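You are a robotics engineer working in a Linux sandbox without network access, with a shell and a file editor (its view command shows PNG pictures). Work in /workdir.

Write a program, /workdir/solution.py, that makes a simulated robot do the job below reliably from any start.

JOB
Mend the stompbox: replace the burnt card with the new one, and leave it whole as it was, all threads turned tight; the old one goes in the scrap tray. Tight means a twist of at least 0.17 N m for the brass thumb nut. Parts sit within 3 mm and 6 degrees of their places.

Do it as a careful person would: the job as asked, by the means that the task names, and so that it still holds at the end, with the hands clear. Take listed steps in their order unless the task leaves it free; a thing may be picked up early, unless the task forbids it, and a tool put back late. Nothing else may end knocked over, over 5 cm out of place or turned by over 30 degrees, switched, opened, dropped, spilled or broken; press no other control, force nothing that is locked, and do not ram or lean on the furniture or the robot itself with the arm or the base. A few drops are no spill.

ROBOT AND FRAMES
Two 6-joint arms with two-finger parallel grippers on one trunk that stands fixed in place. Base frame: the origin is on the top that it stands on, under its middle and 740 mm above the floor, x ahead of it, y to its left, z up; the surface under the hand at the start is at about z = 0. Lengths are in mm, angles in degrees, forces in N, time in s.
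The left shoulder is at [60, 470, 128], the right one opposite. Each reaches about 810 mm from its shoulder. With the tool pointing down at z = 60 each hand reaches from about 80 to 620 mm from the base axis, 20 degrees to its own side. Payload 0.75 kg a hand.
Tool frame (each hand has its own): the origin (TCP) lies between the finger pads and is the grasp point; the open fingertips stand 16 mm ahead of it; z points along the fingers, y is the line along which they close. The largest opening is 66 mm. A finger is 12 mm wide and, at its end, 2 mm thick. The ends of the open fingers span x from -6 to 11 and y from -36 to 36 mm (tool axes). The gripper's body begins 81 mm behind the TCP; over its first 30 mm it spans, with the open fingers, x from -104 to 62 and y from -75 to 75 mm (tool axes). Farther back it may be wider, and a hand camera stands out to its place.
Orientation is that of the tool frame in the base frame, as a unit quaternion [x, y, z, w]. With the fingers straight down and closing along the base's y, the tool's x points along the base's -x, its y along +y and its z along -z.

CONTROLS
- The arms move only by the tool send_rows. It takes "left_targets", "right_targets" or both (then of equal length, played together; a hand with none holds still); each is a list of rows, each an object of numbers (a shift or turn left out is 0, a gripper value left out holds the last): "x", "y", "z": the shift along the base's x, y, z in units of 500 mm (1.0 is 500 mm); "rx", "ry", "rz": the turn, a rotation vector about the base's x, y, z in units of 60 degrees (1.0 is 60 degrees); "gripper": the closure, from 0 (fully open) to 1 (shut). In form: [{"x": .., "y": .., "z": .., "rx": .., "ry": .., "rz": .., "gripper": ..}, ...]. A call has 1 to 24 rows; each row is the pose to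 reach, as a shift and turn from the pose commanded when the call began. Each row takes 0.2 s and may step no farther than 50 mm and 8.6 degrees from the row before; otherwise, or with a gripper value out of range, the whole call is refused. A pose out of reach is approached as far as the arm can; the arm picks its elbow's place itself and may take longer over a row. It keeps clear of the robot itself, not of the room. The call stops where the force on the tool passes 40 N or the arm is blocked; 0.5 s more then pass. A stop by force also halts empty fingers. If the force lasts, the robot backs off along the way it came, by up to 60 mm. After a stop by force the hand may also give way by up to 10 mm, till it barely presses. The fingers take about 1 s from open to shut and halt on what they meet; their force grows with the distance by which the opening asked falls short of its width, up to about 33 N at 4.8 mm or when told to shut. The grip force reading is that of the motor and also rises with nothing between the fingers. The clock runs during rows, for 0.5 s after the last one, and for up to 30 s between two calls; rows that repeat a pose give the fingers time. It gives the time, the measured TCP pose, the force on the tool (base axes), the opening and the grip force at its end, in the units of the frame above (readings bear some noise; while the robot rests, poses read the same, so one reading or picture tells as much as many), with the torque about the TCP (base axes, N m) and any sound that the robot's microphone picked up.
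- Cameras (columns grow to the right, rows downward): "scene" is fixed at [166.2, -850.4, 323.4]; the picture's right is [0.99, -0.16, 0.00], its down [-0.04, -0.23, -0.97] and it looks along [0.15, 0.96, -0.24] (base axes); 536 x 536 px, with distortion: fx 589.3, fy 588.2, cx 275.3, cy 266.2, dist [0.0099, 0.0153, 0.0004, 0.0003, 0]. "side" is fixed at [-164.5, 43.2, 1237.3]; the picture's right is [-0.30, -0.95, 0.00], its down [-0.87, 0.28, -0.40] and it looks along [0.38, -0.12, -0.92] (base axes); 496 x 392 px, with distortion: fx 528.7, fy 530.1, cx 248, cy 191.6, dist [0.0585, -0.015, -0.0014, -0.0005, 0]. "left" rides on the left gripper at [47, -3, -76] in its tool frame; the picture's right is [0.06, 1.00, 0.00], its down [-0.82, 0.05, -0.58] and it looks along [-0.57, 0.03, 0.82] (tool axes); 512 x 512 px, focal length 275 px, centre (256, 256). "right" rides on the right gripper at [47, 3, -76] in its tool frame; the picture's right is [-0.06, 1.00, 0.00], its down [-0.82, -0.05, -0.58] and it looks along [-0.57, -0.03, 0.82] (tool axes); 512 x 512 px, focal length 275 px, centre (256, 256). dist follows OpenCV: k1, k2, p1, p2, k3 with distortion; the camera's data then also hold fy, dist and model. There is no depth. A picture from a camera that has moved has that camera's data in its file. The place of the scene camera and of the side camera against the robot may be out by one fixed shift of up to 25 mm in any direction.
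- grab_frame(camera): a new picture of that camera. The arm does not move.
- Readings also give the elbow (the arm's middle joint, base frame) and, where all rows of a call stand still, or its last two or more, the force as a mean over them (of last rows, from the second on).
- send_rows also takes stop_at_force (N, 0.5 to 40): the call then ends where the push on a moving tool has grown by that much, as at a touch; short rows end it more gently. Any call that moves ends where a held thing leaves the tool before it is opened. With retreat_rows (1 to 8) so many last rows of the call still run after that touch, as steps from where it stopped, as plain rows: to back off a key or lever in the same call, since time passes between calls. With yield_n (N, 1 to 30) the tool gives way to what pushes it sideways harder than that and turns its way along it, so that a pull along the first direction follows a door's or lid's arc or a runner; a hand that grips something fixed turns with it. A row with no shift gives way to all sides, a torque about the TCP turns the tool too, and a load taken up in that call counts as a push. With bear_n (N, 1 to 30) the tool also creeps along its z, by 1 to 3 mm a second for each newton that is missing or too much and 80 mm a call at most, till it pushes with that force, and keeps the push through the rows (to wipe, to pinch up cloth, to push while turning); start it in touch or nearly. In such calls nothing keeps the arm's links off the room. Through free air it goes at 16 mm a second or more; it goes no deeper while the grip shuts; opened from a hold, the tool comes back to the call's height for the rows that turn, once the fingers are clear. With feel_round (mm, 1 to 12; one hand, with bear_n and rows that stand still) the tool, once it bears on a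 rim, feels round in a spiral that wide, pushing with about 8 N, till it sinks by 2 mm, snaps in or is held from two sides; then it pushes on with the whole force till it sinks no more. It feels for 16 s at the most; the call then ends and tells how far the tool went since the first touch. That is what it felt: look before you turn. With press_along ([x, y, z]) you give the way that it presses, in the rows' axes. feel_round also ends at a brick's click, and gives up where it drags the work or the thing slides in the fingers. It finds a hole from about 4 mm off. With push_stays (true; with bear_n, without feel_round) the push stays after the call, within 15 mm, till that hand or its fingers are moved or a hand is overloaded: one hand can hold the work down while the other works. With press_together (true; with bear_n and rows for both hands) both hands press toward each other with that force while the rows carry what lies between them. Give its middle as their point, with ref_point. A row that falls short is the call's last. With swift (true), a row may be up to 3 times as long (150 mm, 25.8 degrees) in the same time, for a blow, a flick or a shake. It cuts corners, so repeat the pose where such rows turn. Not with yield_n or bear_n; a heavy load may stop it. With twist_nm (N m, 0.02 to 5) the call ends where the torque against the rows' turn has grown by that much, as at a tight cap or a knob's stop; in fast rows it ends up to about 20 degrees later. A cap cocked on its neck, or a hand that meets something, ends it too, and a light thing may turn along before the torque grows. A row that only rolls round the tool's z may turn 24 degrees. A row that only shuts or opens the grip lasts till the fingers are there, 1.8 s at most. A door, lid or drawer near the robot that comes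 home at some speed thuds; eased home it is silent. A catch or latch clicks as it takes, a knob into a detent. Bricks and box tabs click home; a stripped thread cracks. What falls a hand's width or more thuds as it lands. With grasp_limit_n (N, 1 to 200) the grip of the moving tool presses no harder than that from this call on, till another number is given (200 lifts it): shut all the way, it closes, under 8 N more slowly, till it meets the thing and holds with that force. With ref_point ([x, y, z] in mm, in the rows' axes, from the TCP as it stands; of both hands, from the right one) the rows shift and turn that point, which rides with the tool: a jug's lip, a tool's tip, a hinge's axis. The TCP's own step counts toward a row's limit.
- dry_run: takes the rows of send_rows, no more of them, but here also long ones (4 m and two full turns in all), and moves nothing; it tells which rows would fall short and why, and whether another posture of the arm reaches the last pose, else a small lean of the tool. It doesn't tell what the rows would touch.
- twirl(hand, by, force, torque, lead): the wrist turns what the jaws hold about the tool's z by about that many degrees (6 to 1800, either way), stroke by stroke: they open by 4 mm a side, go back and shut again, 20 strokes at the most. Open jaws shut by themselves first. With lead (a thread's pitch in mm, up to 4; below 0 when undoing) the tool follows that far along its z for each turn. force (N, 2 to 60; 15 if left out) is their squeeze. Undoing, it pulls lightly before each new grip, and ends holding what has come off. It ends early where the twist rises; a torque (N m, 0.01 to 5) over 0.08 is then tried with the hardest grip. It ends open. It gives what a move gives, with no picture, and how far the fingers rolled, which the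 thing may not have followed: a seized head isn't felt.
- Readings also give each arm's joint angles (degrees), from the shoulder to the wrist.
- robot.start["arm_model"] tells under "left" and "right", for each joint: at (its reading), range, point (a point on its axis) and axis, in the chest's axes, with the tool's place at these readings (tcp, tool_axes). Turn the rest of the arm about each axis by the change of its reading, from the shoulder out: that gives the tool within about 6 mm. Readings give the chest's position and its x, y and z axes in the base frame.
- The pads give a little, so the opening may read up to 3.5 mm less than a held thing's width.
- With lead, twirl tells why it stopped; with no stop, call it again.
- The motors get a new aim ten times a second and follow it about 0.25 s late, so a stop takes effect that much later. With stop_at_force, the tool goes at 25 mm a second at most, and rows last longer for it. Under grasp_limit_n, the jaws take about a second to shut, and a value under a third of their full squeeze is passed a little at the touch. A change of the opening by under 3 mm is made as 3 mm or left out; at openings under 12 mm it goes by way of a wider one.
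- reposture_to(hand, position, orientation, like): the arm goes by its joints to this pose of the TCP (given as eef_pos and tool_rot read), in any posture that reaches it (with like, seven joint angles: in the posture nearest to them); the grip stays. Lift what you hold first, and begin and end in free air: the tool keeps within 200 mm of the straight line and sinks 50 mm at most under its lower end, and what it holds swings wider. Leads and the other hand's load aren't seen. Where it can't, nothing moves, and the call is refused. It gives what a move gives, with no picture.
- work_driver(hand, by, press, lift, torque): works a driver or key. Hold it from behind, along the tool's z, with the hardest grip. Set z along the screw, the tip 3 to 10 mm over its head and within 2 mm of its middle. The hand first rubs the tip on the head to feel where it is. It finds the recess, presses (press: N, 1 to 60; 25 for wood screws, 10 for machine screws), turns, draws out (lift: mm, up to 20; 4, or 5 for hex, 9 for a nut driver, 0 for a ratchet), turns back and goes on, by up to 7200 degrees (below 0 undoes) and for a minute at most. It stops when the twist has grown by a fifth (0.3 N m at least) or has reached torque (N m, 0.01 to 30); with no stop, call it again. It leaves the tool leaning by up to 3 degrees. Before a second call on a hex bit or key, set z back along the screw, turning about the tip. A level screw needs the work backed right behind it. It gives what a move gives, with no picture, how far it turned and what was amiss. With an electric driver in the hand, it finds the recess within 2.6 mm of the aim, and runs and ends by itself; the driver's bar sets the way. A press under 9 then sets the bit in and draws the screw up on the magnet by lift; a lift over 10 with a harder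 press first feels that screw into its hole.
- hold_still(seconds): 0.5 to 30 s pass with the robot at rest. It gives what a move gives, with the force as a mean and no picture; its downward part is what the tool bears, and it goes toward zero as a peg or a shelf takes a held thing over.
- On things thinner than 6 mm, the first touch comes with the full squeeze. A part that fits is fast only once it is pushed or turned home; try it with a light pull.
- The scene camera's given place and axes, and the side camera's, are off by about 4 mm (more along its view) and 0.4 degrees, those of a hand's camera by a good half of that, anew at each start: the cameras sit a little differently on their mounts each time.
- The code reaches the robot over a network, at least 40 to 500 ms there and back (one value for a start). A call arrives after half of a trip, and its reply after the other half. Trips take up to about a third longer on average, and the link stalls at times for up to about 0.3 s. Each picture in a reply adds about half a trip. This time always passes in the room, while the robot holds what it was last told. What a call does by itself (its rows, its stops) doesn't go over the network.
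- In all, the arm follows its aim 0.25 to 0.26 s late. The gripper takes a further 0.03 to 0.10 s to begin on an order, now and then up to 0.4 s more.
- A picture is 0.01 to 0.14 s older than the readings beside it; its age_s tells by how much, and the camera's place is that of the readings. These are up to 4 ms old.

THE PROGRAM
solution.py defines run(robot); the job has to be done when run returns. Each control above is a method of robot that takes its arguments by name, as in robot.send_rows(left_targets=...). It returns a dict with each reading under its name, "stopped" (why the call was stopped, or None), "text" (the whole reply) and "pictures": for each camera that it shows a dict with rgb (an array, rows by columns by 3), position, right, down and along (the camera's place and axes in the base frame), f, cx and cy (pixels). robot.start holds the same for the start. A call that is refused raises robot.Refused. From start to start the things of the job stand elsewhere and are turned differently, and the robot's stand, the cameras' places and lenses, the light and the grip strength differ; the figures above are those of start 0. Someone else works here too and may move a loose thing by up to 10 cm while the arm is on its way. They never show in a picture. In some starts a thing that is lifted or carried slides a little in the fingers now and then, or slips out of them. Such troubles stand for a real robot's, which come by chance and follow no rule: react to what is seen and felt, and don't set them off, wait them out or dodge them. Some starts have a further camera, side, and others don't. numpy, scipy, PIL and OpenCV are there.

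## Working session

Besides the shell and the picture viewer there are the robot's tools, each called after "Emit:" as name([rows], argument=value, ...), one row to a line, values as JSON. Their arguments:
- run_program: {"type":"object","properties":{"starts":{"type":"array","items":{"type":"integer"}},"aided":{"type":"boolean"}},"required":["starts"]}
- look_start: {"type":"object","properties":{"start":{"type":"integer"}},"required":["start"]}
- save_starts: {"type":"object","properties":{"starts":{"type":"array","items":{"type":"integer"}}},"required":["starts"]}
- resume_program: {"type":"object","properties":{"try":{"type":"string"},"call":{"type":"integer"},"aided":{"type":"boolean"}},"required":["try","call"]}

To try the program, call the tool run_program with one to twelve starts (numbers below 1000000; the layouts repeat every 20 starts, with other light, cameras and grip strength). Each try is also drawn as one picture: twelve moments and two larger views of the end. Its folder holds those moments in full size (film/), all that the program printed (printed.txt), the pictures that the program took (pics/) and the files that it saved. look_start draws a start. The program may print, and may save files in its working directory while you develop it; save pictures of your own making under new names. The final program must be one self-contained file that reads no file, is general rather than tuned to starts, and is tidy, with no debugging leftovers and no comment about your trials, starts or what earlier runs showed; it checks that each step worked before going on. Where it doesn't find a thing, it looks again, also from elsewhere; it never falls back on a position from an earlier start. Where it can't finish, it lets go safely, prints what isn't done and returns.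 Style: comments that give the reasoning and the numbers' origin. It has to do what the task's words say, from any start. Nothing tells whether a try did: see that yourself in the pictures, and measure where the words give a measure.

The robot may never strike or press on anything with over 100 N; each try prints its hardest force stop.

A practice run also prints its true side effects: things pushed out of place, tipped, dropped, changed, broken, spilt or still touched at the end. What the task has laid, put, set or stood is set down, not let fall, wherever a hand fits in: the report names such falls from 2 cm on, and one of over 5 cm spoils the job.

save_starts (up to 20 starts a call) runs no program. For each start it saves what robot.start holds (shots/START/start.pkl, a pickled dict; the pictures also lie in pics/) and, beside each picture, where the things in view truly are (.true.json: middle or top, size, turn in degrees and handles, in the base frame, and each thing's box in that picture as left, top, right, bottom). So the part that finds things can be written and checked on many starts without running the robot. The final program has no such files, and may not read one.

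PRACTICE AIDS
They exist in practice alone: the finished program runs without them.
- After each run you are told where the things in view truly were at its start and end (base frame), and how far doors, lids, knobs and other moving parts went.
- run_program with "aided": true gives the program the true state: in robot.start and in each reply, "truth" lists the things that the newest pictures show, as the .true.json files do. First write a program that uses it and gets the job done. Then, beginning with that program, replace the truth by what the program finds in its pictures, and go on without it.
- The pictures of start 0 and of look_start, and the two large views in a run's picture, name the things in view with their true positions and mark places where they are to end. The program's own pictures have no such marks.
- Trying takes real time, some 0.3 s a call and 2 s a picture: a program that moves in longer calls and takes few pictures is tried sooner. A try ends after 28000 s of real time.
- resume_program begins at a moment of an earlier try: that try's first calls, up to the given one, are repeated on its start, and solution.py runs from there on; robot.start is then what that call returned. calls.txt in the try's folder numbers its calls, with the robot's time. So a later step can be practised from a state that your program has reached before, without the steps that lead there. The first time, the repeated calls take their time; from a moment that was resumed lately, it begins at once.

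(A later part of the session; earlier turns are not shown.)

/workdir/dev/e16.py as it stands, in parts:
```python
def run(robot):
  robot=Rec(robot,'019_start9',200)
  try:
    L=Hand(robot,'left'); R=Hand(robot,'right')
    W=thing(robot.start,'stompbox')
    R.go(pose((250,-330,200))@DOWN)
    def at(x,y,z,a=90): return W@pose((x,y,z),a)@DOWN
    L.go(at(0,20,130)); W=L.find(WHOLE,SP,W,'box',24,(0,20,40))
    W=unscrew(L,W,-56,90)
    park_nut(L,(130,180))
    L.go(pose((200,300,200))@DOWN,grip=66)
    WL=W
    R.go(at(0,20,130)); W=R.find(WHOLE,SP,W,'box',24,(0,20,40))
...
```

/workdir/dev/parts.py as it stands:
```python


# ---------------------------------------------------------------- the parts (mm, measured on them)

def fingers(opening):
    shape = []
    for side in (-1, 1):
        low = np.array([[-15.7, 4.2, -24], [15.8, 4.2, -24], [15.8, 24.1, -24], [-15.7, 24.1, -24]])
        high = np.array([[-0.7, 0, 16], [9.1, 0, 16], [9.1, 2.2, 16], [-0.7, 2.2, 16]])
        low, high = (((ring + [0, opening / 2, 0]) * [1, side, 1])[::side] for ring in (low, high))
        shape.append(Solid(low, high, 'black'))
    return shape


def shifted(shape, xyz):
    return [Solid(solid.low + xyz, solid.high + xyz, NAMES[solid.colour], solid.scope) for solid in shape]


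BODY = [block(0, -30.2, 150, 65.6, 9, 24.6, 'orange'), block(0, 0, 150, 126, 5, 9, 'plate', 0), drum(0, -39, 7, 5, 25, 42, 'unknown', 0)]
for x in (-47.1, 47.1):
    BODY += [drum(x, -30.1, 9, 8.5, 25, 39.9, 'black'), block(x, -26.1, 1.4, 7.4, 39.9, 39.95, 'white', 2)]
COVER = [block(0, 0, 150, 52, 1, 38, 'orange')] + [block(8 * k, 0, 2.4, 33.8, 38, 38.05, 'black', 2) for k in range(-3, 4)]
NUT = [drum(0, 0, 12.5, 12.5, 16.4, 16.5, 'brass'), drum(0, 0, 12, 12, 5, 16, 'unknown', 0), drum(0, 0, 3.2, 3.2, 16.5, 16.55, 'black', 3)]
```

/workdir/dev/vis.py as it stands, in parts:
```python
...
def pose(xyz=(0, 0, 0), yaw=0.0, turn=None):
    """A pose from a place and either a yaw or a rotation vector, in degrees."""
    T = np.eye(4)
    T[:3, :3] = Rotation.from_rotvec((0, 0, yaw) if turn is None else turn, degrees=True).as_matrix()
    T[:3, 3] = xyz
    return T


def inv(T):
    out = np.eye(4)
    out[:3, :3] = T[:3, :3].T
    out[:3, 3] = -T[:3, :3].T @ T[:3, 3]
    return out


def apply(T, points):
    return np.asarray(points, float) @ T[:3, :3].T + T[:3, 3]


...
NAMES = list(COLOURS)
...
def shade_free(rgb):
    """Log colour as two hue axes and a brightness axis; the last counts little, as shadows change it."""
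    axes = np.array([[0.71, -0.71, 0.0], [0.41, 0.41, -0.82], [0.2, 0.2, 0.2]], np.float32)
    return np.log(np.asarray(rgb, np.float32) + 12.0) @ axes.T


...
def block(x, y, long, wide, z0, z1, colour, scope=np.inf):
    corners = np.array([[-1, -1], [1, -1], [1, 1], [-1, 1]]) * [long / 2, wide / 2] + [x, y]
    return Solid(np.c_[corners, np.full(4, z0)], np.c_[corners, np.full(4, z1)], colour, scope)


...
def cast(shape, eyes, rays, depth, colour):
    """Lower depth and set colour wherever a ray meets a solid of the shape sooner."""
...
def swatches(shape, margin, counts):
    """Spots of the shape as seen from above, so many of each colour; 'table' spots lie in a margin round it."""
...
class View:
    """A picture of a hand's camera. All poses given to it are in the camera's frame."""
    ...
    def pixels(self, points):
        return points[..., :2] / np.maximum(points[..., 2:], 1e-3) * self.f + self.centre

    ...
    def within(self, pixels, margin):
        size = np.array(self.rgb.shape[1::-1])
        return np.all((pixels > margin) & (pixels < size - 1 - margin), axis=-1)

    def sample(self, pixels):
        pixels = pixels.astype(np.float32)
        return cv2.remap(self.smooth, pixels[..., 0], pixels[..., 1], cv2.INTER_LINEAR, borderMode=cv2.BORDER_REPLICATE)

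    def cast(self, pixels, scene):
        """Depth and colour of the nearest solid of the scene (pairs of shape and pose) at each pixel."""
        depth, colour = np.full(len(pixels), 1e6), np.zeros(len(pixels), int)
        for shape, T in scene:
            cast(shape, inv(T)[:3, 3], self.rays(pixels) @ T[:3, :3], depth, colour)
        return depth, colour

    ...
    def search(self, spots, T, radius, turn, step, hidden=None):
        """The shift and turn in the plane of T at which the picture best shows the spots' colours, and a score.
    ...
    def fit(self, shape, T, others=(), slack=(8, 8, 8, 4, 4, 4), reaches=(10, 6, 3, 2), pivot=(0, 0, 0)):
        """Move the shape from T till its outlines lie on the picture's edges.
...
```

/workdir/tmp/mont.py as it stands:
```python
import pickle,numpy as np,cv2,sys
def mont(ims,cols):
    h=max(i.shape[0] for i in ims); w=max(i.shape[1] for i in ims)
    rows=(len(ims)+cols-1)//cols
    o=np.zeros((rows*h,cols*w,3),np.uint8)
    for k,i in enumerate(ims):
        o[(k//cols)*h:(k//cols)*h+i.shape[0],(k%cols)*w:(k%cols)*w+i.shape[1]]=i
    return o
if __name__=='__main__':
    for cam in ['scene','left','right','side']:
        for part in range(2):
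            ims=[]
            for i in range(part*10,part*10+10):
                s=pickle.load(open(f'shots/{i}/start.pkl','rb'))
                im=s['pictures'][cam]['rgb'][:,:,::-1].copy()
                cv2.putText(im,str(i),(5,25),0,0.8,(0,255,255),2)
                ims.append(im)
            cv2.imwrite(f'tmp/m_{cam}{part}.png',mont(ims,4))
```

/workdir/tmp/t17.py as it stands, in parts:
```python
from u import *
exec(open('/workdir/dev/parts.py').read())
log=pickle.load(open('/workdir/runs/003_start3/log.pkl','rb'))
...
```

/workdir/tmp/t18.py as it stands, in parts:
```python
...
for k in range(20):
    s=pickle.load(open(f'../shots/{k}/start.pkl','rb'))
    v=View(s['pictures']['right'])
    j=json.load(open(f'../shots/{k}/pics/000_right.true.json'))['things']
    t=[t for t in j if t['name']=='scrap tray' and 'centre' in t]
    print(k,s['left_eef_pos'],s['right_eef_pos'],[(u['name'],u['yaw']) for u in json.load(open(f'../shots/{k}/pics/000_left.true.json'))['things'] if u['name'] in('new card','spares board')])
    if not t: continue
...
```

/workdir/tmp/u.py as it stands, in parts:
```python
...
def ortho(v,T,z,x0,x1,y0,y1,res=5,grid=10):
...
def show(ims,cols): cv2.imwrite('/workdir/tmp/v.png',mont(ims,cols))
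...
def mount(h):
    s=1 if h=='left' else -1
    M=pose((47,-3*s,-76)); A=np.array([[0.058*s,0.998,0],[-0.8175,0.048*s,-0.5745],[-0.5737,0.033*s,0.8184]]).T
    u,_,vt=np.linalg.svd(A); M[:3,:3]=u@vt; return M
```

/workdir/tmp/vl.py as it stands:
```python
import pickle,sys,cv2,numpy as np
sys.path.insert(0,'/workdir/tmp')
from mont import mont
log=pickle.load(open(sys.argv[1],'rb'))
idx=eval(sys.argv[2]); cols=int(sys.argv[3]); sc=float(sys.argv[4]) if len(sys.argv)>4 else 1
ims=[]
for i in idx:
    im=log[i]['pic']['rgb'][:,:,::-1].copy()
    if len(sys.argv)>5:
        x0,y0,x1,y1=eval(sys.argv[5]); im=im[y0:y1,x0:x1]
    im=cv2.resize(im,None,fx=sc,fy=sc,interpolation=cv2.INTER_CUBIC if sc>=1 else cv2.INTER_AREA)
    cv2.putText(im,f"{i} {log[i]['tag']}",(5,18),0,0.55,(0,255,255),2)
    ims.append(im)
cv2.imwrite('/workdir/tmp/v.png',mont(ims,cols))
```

View /workdir/tmp/v.png

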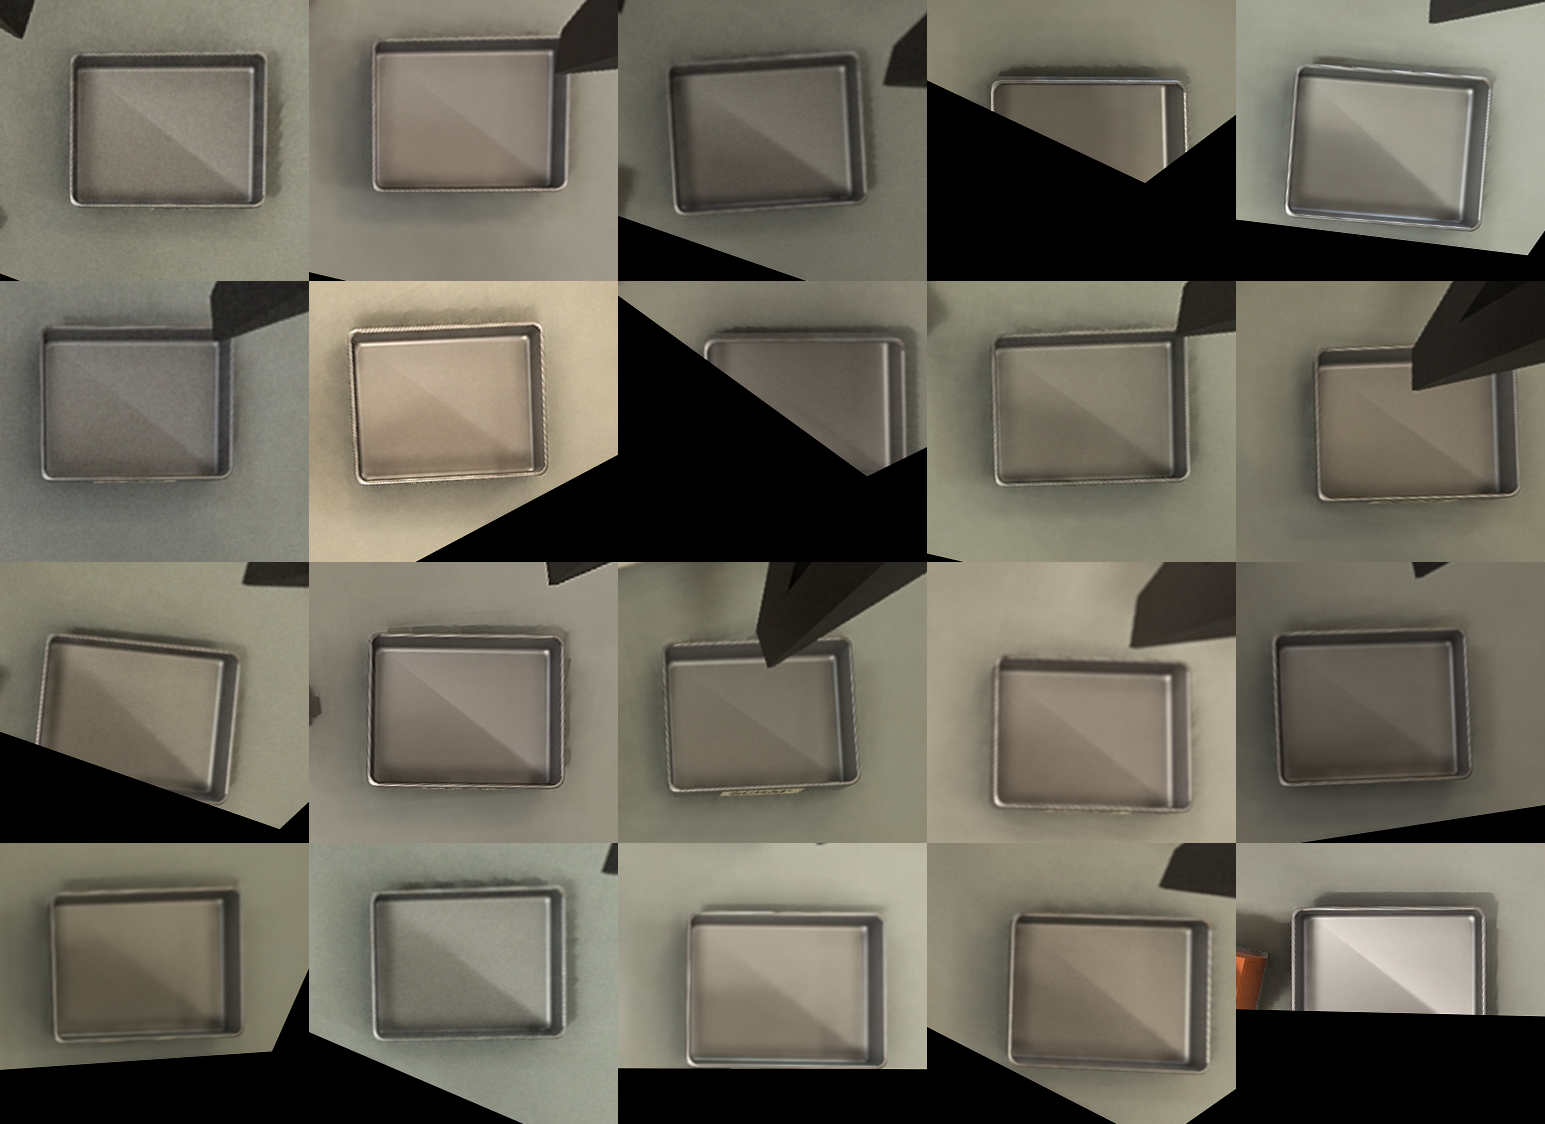

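```bash
cd /workdir/tmp; cat > t19.py <<'E'
from u import *
import json
exec(open('/workdir/dev/parts.py').read())
WHOLE=BODY+shifted(COVER,(0,33,9))+shifted(NUT,(-56,33,47))+shifted(NUT,(56,33,47))
SP=swatches(WHOLE,12,dict(orange=120,black=50,brass=40,table=100))
CARD=[block(0,0,70,36,17.7,19.3,'green'),block(0,-15.7,66.4,3.5,19.3,19.35,'white',2),block(0,2.1,21.7,17.7,19.3,35,'unknown',4),block(0,2.1,9.1,18.1,20,35.2,'yellow',3),block(0,-12,130,120,0,9,'wood')]
SC=swatches(CARD,12,dict(green=120,wood=100,white=20,yellow=20,table=100))
rows={}
for k in range(20):
  s=pickle.load(open(f'../shots/{k}/start.pkl','rb'))
  for h in ('left','right'):
    v=View(s['pictures'][h])
    g=np.mgrid[150:450:10,-350:350:10,0:1].reshape(3,-1).T
    at=v.pixels(apply(inv(v.read),g)); at=at[v.within(at,2)&(at[:,1]<260)]
    tab=np.median(v.sample(at[None])[0],axis=0)
    j=json.load(open(f'../shots/{k}/pics/000_{h}.true.json'))['things']
    out={}
    for name,shape,sp in (('stompbox',WHOLE,SP),('new card',CARD,SC)):
        t=[t for t in j if t['name']==name and 'centre' in t]
        if not t: continue
        t=t[0]; W=pose((*t['centre'][:2],0),t['yaw'])
        T,sc=v.search(sp,inv(v.read)@W,40,8,4)
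        F=v.fit(shape,T,[(fingers(66),inv(mount(h)))],reaches=(10,6,3,2),pivot=(0,0,20))
        if F.share<0.6 or F.count<100: continue
        for c,p in sp.items():
            at=v.pixels(apply(F.T,p)); d,col=v.cast(at,[(shape,F.T),(fingers(66),inv(mount(h)))])
            ok=v.within(at,2)&(col==NAMES.index(c))&(at[:,1]<300)
            if ok.sum()>5 and c!='table': out[c]=np.median(v.sample(at[ok][None])[0],axis=0); rows.setdefault(c,[]).append((out[c],tab))
    print(k,h,tab.astype(int),{c:x.astype(int).tolist() for c,x in out.items()})
for c,r in rows.items():
    a=np.array([x for x,_ in r]); t=np.array([x for _,x in r]); b=a/t*[130,127,113]
    print(c,len(a),np.median(a,0),shade_free(a).std(0),'->',np.median(b,0),shade_free(b).std(0))
E
python t19.py
```

```text
0 left [137 127 107] {'orange': [180, 95, 53], 'black': [105, 61, 40], 'brass': [171, 124, 44], 'green': [30, 61, 31], 'wood': [162, 132, 87], 'white': [156, 151, 127], 'yellow': [171, 135, 55]}
0 right [130 124 110] {'orange': [175, 97, 61], 'black': [84, 63, 49], 'brass': [132, 101, 39]}
1 left [144 115  86] {'green': [38, 72, 39], 'wood': [184, 152, 98], 'white': [181, 174, 147], 'yellow': [193, 149, 50]}
1 right [139 128 115] {}
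2 left [101  91  75] {'green': [28, 47, 25], 'wood': [131, 103, 65], 'white': [138, 129, 108], 'yellow': [122, 91, 28]}
2 right [103 101  89] {}
3 left [131  96  71] {'green': [60, 91, 54], 'wood': [203, 164, 108], 'white': [236, 227, 195], 'yellow': [221, 174, 67]}
3 right [124 114  97] {'orange': [165, 83, 41], 'black': [74, 45, 30], 'brass': [104, 75, 24]}
4 left [114 114 102] {'green': [47, 85, 54], 'wood': [173, 146, 103], 'white': [215, 217, 199], 'yellow': [210, 175, 70]}
4 right [158 159 143] {}
5 left [127 133 126] {'green': [27, 59, 36], 'wood': [147, 128, 95], 'white': [139, 149, 140], 'yellow': [156, 133, 64]}
5 right [119 117 109] {}
6 left [141 101  75] {'green': [43, 67, 39], 'wood': [187, 147, 96], 'white': [212, 199, 170], 'yellow': [182, 135, 45]}
6 right [183 150 126] {'orange': [214, 105, 50], 'black': [95, 56, 34], 'brass': [158, 110, 41]}
7 left [122 119  98] {'green': [48, 73, 44], 'wood': [180, 147, 94], 'white': [209, 208, 174], 'yellow': [199, 161, 59]}
7 right [128 124 108] {}
8 left [132 104  80] {'green': [30, 58, 30], 'wood': [156, 133, 88], 'white': [142, 141, 117], 'yellow': [157, 125, 45]}
8 right [134 127 108] {'orange': [159, 79, 38], 'black': [49, 40, 30], 'brass': [95, 70, 23]}
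9 left [118 112  97] {'orange': [168, 89, 47], 'black': [97, 61, 41], 'brass': [136, 98, 33], 'green': [26, 56, 29], 'wood': [143, 116, 76], 'white': [144, 143, 119], 'yellow': [149, 119, 46]}
9 right [116 110  94] {'orange': [173, 93, 52], 'black': [95, 59, 41], 'brass': [114, 84, 31]}
10 left [125 121 106] {'green': [35, 64, 38], 'wood': [158, 130, 86], 'white': [178, 176, 156], 'yellow': [161, 130, 47]}
10 right [135 129 111] {}
11 left [122 102  88] {'green': [51, 90, 59], 'wood': [194, 167, 119], 'white': [214, 216, 198], 'yellow': [216, 181, 71]}
11 right [137 118 106] {'orange': [171, 85, 45], 'black': [76, 42, 29], 'brass': [137, 101, 45]}
12 left [126 112  96] {'orange': [150, 78, 34], 'black': [55, 40, 29], 'brass': [105, 76, 24], 'green': [30, 59, 34], 'wood': [155, 142, 97], 'white': [149, 156, 135], 'yellow': [153, 128, 45]}
12 right [120 108  93] {'orange': [151, 76, 36], 'black': [28, 25, 20], 'brass': [84, 59, 17]}
13 left [152 109  87] {'green': [49, 77, 47], 'wood': [193, 154, 105], 'white': [225, 220, 193], 'yellow': [204, 159, 64]}
13 right [159 139 120] {'orange': [191, 93, 44], 'black': [62, 53, 34], 'brass': [144, 90, 37]}
14 left [112 108  94] {'orange': [151, 80, 44], 'black': [64, 49, 38], 'brass': [129, 93, 34], 'green': [42, 74, 46], 'wood': [173, 148, 104], 'white': [194, 194, 172], 'yellow': [186, 154, 61]}
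14 right [91 86 76] {'orange': [132, 69, 37], 'black': [75, 45, 33], 'brass': [91, 65, 23]}
15 left [131 110  89] {'green': [47, 80, 48], 'wood': [191, 169, 117], 'white': [205, 202, 175], 'yellow': [192, 156, 64]}
15 right [116  98  82] {}
16 left [141 144 129] {'green': [53, 98, 62], 'wood': [215, 190, 137], 'white': [219, 232, 210], 'yellow': [225, 192, 76]}
16 right [146 148 133] {}
17 left [148 143 124] {'green': [47, 80, 50], 'wood': [178, 146, 97], 'yellow': [225, 191, 93]}
17 right [157 154 137] {}
18 left [122 111  93] {'orange': [164, 85, 44], 'black': [67, 52, 40], 'brass': [145, 105, 39], 'green': [38, 65, 38], 'wood': [164, 143, 96], 'white': [184, 179, 157], 'yellow': [166, 130, 47]}
18 right [135 126 108] {'orange': [177, 96, 56], 'black': [111, 77, 56], 'brass': [141, 99, 38]}
19 left [150 133 111] {'orange': [204, 107, 55], 'black': [115, 64, 40], 'brass': [148, 102, 36], 'green': [45, 80, 46], 'wood': [199, 185, 129], 'white': [204, 199, 171], 'yellow': [179, 141, 54]}
19 right [158 153 138] {}
orange 16 [170.06  87.49  45.37] [0.02 0.07 0.06] -> [172.02  94.85  53.34] [0.02 0.06 0.05]
black 16 [76.03 52.96 36.64] [0.1  0.1  0.13] -> [76.48 59.25 41.41] [0.09 0.09 0.13]
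brass 16 [134.27  95.87  35.83] [0.03 0.05 0.11] -> [128.67  97.37  37.14] [0.03 0.05 0.09]
green 20 [42.99 73.24 42.23] [0.05 0.04 0.1 ] -> [40.26 77.31 49.09] [0.06 0.05 0.11]
wood 20 [176.17 147.06  97.8 ] [0.03 0.04 0.08] -> [169.78 162.68 118.05] [0.07 0.07 0.08]
white 19 [194.69 194.7  170.8 ] [0.02 0.04 0.1 ] -> [192.44 204.37 189.8 ] [0.06 0.07 0.11]
yellow 20 [184.5  145.69  57.67] [0.02 0.07 0.1 ] -> [175.06 167.48  66.97] [0.06 0.08 0.09]
```

```bash
cd /workdir; python - <<'E'
import pickle
log=pickle.load(open('runs/020_start9/log.pkl','rb'))
print([(i,e['tag'],e['hand'][0]) for i,e in enumerate(log)])
E
python tmp/vl.py runs/020_start9/log.pkl "[3,4,5,7,8,25,28,31,33,35,44,48]" 4 0.75
```

```text
[(0, 'box', 'l'), (1, 'box', 'l'), (2, 'over nut', 'l'), (3, 'at nut', 'l'), (4, 'lifted', 'l'), (5, 'carried', 'l'), (6, 'down', 'l'), (7, 'open', 'l'), (8, 'above', 'l'), (9, 'above2', 'l'), (10, 'box', 'r'), (11, 'box', 'r'), (12, 'over nut', 'r'), (13, 'at nut', 'r'), (14, 'lifted', 'r'), (15, 'carried', 'r'), (16, 'down', 'r'), (17, 'open', 'r'), (18, 'above', 'r'), (19, 'above2', 'r'), (20, 'box', 'l'), (21, 'box', 'l'), (22, 'box', 'l'), (23, 'box', 'l'), (24, 'box', 'l'), (25, 'at cover', 'l'), (26, 'grip', 'l'), (27, 'lift', 'l'), (28, 'lift', 'l'), (29, 'lift', 'l'), (30, 'lift', 'l'), (31, 'carried', 'l'), (32, 'cover down', 'l'), (33, 'cover above', 'l'), (34, 'cover above', 'l'), (35, 'inside', 'l'), (36, 'inside', 'l'), (37, 'inside', 'l'), (38, 'inside', 'l'), (39, 'inside', 'l'), (40, 'inside', 'l'), (41, 'inside', 'l'), (42, 'inside', 'l'), (43, 'inside', 'l'), (44, 'over card', 'l'), (45, 'at card', 'l'), (46, 'grip', 'l'), (47, 'tilted', 'l'), (48, 'lifted', 'l'), (49, 'inside', 'r'), (50, 'inside', 'r'), (51, 'inside', 'r'), (52, 'inside', 'r'),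 (53, 'inside', 'r'), (54, 'inside', 'r'), (55, 'inside', 'r'), (56, 'inside', 'r'), (57, 'inside', 'r'), (58, 'inside', 'r'), (59, 'under', 'r'), (60, 'under', 'r'), (61, 'under', 'r'), (62, 'under', 'r'), (63, 'under', 'r'), (64, 'under', 'r'), (65, 'under', 'r')]
```

View /workdir/tmp/v.png

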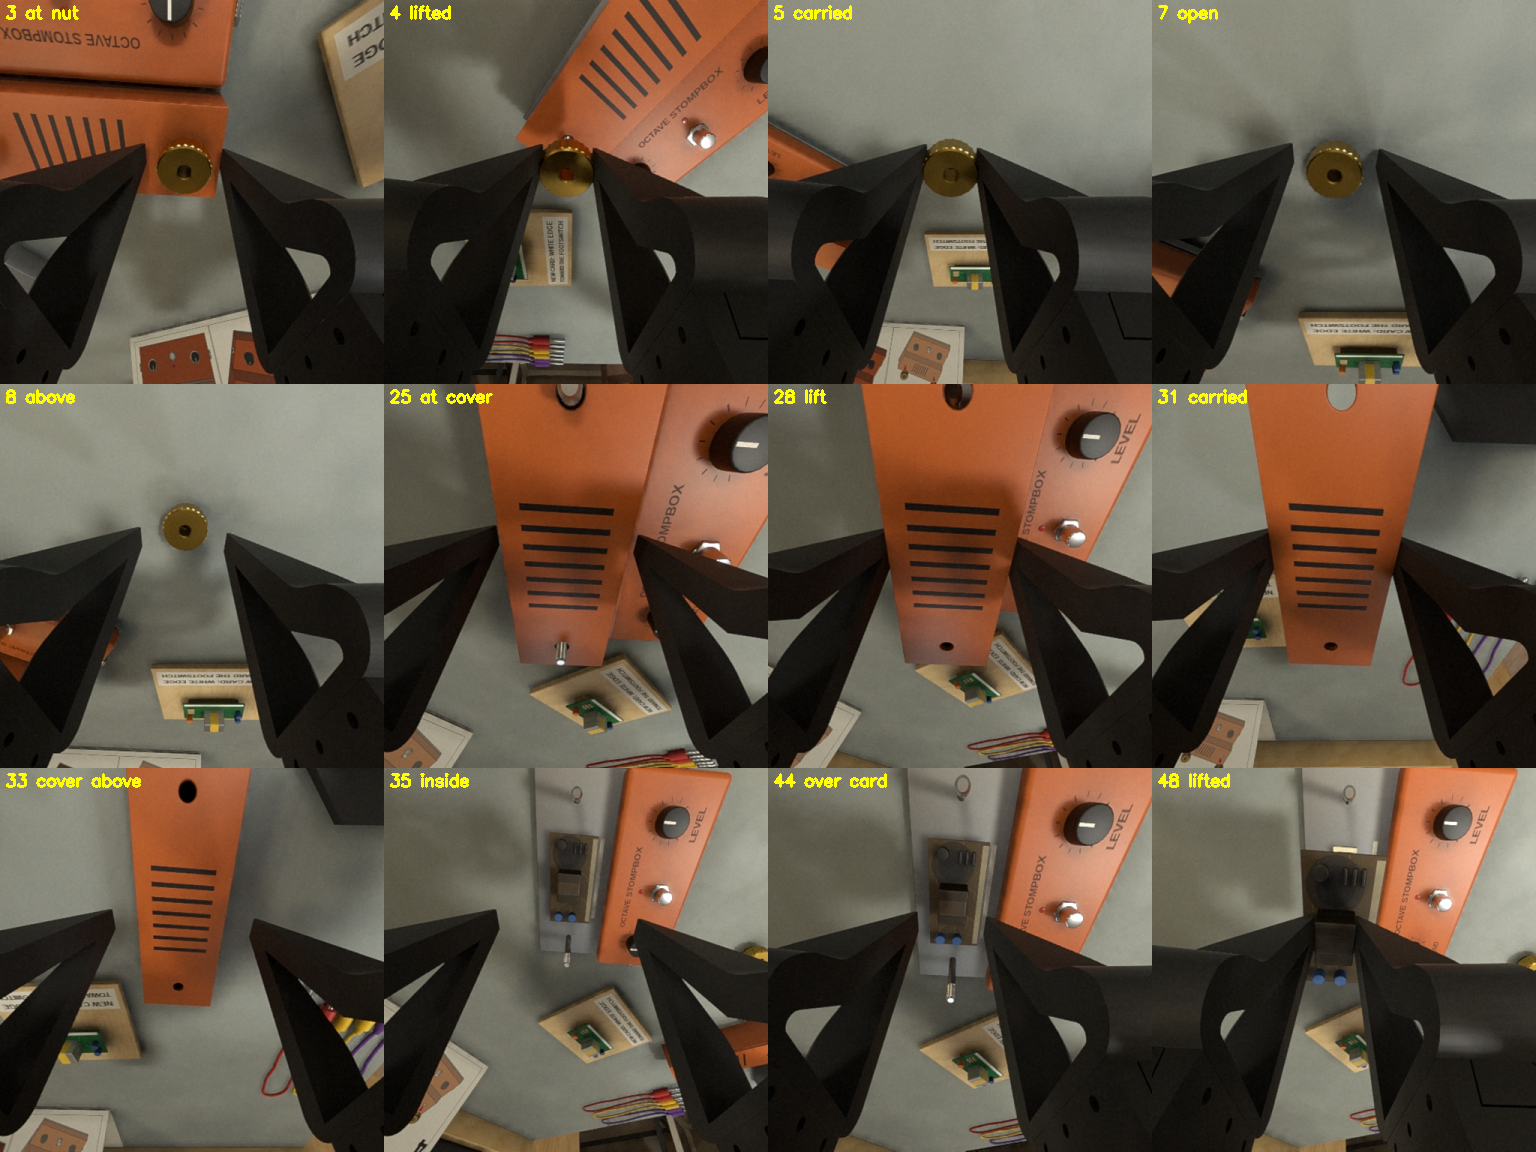

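```bash
cd /workdir/tmp; cat > t20.py <<'E'
from u import *
exec(open('/workdir/dev/parts.py').read())
log=pickle.load(open('/workdir/runs/020_start9/log.pkl','rb'))
ims=[]
for e in [log[i] for i in (36,37,38,41)]:
    v=View(e['pic']); oth=[(fingers(e['w']),inv(e['mount']))]
    T,sc=v.search(swatches(BODY,10,dict(orange=120,black=50,table=100)),e['T'],24,8,3)
    F=v.fit(BODY,T,oth,reaches=(14,10,6,3,2),pivot=(0,0,25))
    def col(x,y,z): return v.sample(v.pixels(apply(F.T,[[[x,y,z]]])))[0,0].astype(int).tolist()
    print(F.share,'pcb',col(-18,42,19.3),col(-18,25,19.3),'scorch',col(18,33,19.3),'strip',col(-10,17.3,19.3),col(10,17.3,19.3),'trafo',col(0,35,35),col(7,35,35),'plate',col(45,50,9),col(-45,50,9),'blue',col(-28,31,26.2))
    ims.append((255*(ortho(v,F.T,19.3,-80,80,-5,70,4.5,0)/255.)**0.7).astype(np.uint8))
log=pickle.load(open('/workdir/runs/003_start3/log.pkl','rb'))
for i in (17,18):
    ims.append(cv2.resize(log[i]['pic']['rgb'][60:260,90:410,::-1],(720,450),interpolation=cv2.INTER_CUBIC))
show(ims,2)
E
python t20.py; python -c "
import pickle;print(pickle.load(open('cardP.pkl','rb')))
s=pickle.load(open('../shots/9/start.pkl','rb'));print(s['arm_model'])"
```

```text
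0.6666666666666666 pcb [37, 33, 25] [66, 56, 42] scorch [99, 95, 89] strip [130, 119, 94] [139, 126, 98] trafo [38, 35, 33] [38, 37, 34] plate [129, 122, 108] [64, 52, 34] blue [47, 40, 31]
0.6421568627450981 pcb [49, 39, 28] [66, 55, 42] scorch [56, 49, 41] strip [128, 117, 91] [144, 130, 102] trafo [8, 6, 4] [19, 16, 14] plate [105, 98, 86] [49, 38, 26] blue [36, 30, 23]
0.8113207547169812 pcb [54, 42, 26] [59, 47, 29] scorch [38, 35, 29] strip [105, 97, 77] [127, 114, 87] trafo [53, 41, 29] [39, 32, 24] plate [112, 104, 91] [84, 81, 72] blue [45, 67, 101]
0.5344827586206896 pcb [97, 91, 84] [107, 102, 94] scorch [29, 23, 15] strip [64, 60, 53] [57, 51, 41] trafo [55, 45, 31] [24, 19, 11] plate [43, 37, 30] [106, 102, 94] blue [121, 117, 107]
{'z': np.float64(19.43484597107045), 'L': 70, 'W': 36, 'wy': np.float64(-15.65945700892289), 'wl': np.float64(66.41408711761507), 'ww': np.float64(3.520283436348466), 'ty': np.float64(2.184735462653142), 'tl': np.float64(21.640463618629965), 'tw': np.float64(17.675073565328674), 'th': 35, 'yl': np.float64(9.109148115520101), 'ox': np.float64(28.08583496151572), 'oy': np.float64(9.211489530921954), 'oh': np.float64(25.8270150452521), 'bx': np.float64(-28.07931897231026), 'by0': np.float64(-1.8641249403746032), 'by1': np.float64(10.222862484809989), 'br': np.float64(3.3603406202357724), 'bh': np.float64(26.19835455094397), 'px': np.float64(-0.1535922762425767), 'py': np.float64(-12.044810380416255), 'pl': np.float64(129.7872136941458), 'pw': np.float64(119.79983776945646), 'ph': 9, 'or': np.float64(3.4921512766481104)}
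{'left': {'at': [51.85, 16.08, 0.0, 70.61, 0.1, 94.62, 51.47], 'range': [[-175.0, 175.0], [-104.0, 70.0], [0.0, 0.0], [2.0, 178.0], [-175.0, 175.0], [-105.0, 126.0], [-175.0, 175.0]], 'point': [[60.0, 470.0, -48.0], [60.0, 470.0, 0.0], [60.0, 470.0, 0.0], [146.7, 359.6, 271.8], [270.0, 202.6, 283.3], [331.7, 124.1, 289.1], [330.1, 125.9, 184.4]], 'axis': [[0.0, 0.0, -1.0], [0.7864, 0.6177, 0.0], [0.0, 0.0, 0.0], [0.7864, 0.6177, 0.0], [-0.6167, 0.7851, -0.0576], [0.7865, 0.6176, -0.0018], [0.0157, -0.017, 0.9997]], 'slides': [False, False, False, False, False, False, False], 'tcp': [328.6, 127.5, 89.4], 'tool_axes': [[-0.9999, 0.0058, 0.015], [0.0061, 0.9998, 0.0169], [-0.0149, 0.017, -0.9997]]}, 'right': {'at': [51.67, 14.76, 0.0, 72.43, 0.08, 94.08, 51.28], 'range': [[-175.0, 175.0], [-104.0, 70.0], [0.0, 0.0], [2.0, 178.0], [-175.0, 175.0], [-105.0, 126.0], [-175.0, 175.0]], 'point': [[60.0, -470.0, -48.0], [60.0, -470.0, 0.0], [60.0, -470.0, 0.0], [143.1, -364.9, 275.0], [267.0, -208.2, 284.8], [328.9, -129.8, 289.7], [327.4, -131.5, 185.0]], 'axis': [[0.0, 0.0, 1.0], [-0.7845, 0.6201, 0.0], [0.0, 0.0, 0.0], [-0.7845, 0.6201, 0.0], [0.6194, 0.7836, 0.0491], [-0.7845, 0.6201, 0.0013], [-0.0147, -0.0165, -0.9998]], 'slides': [False, False, False, False, False, False, False], 'tcp': [326.1, -133.1, 90.0], 'tool_axes': [[-0.9999, -0.006, 0.014], [-0.0062, 0.9998, -0.0164], [-0.0139, -0.0165, -0.9998]]}}
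```

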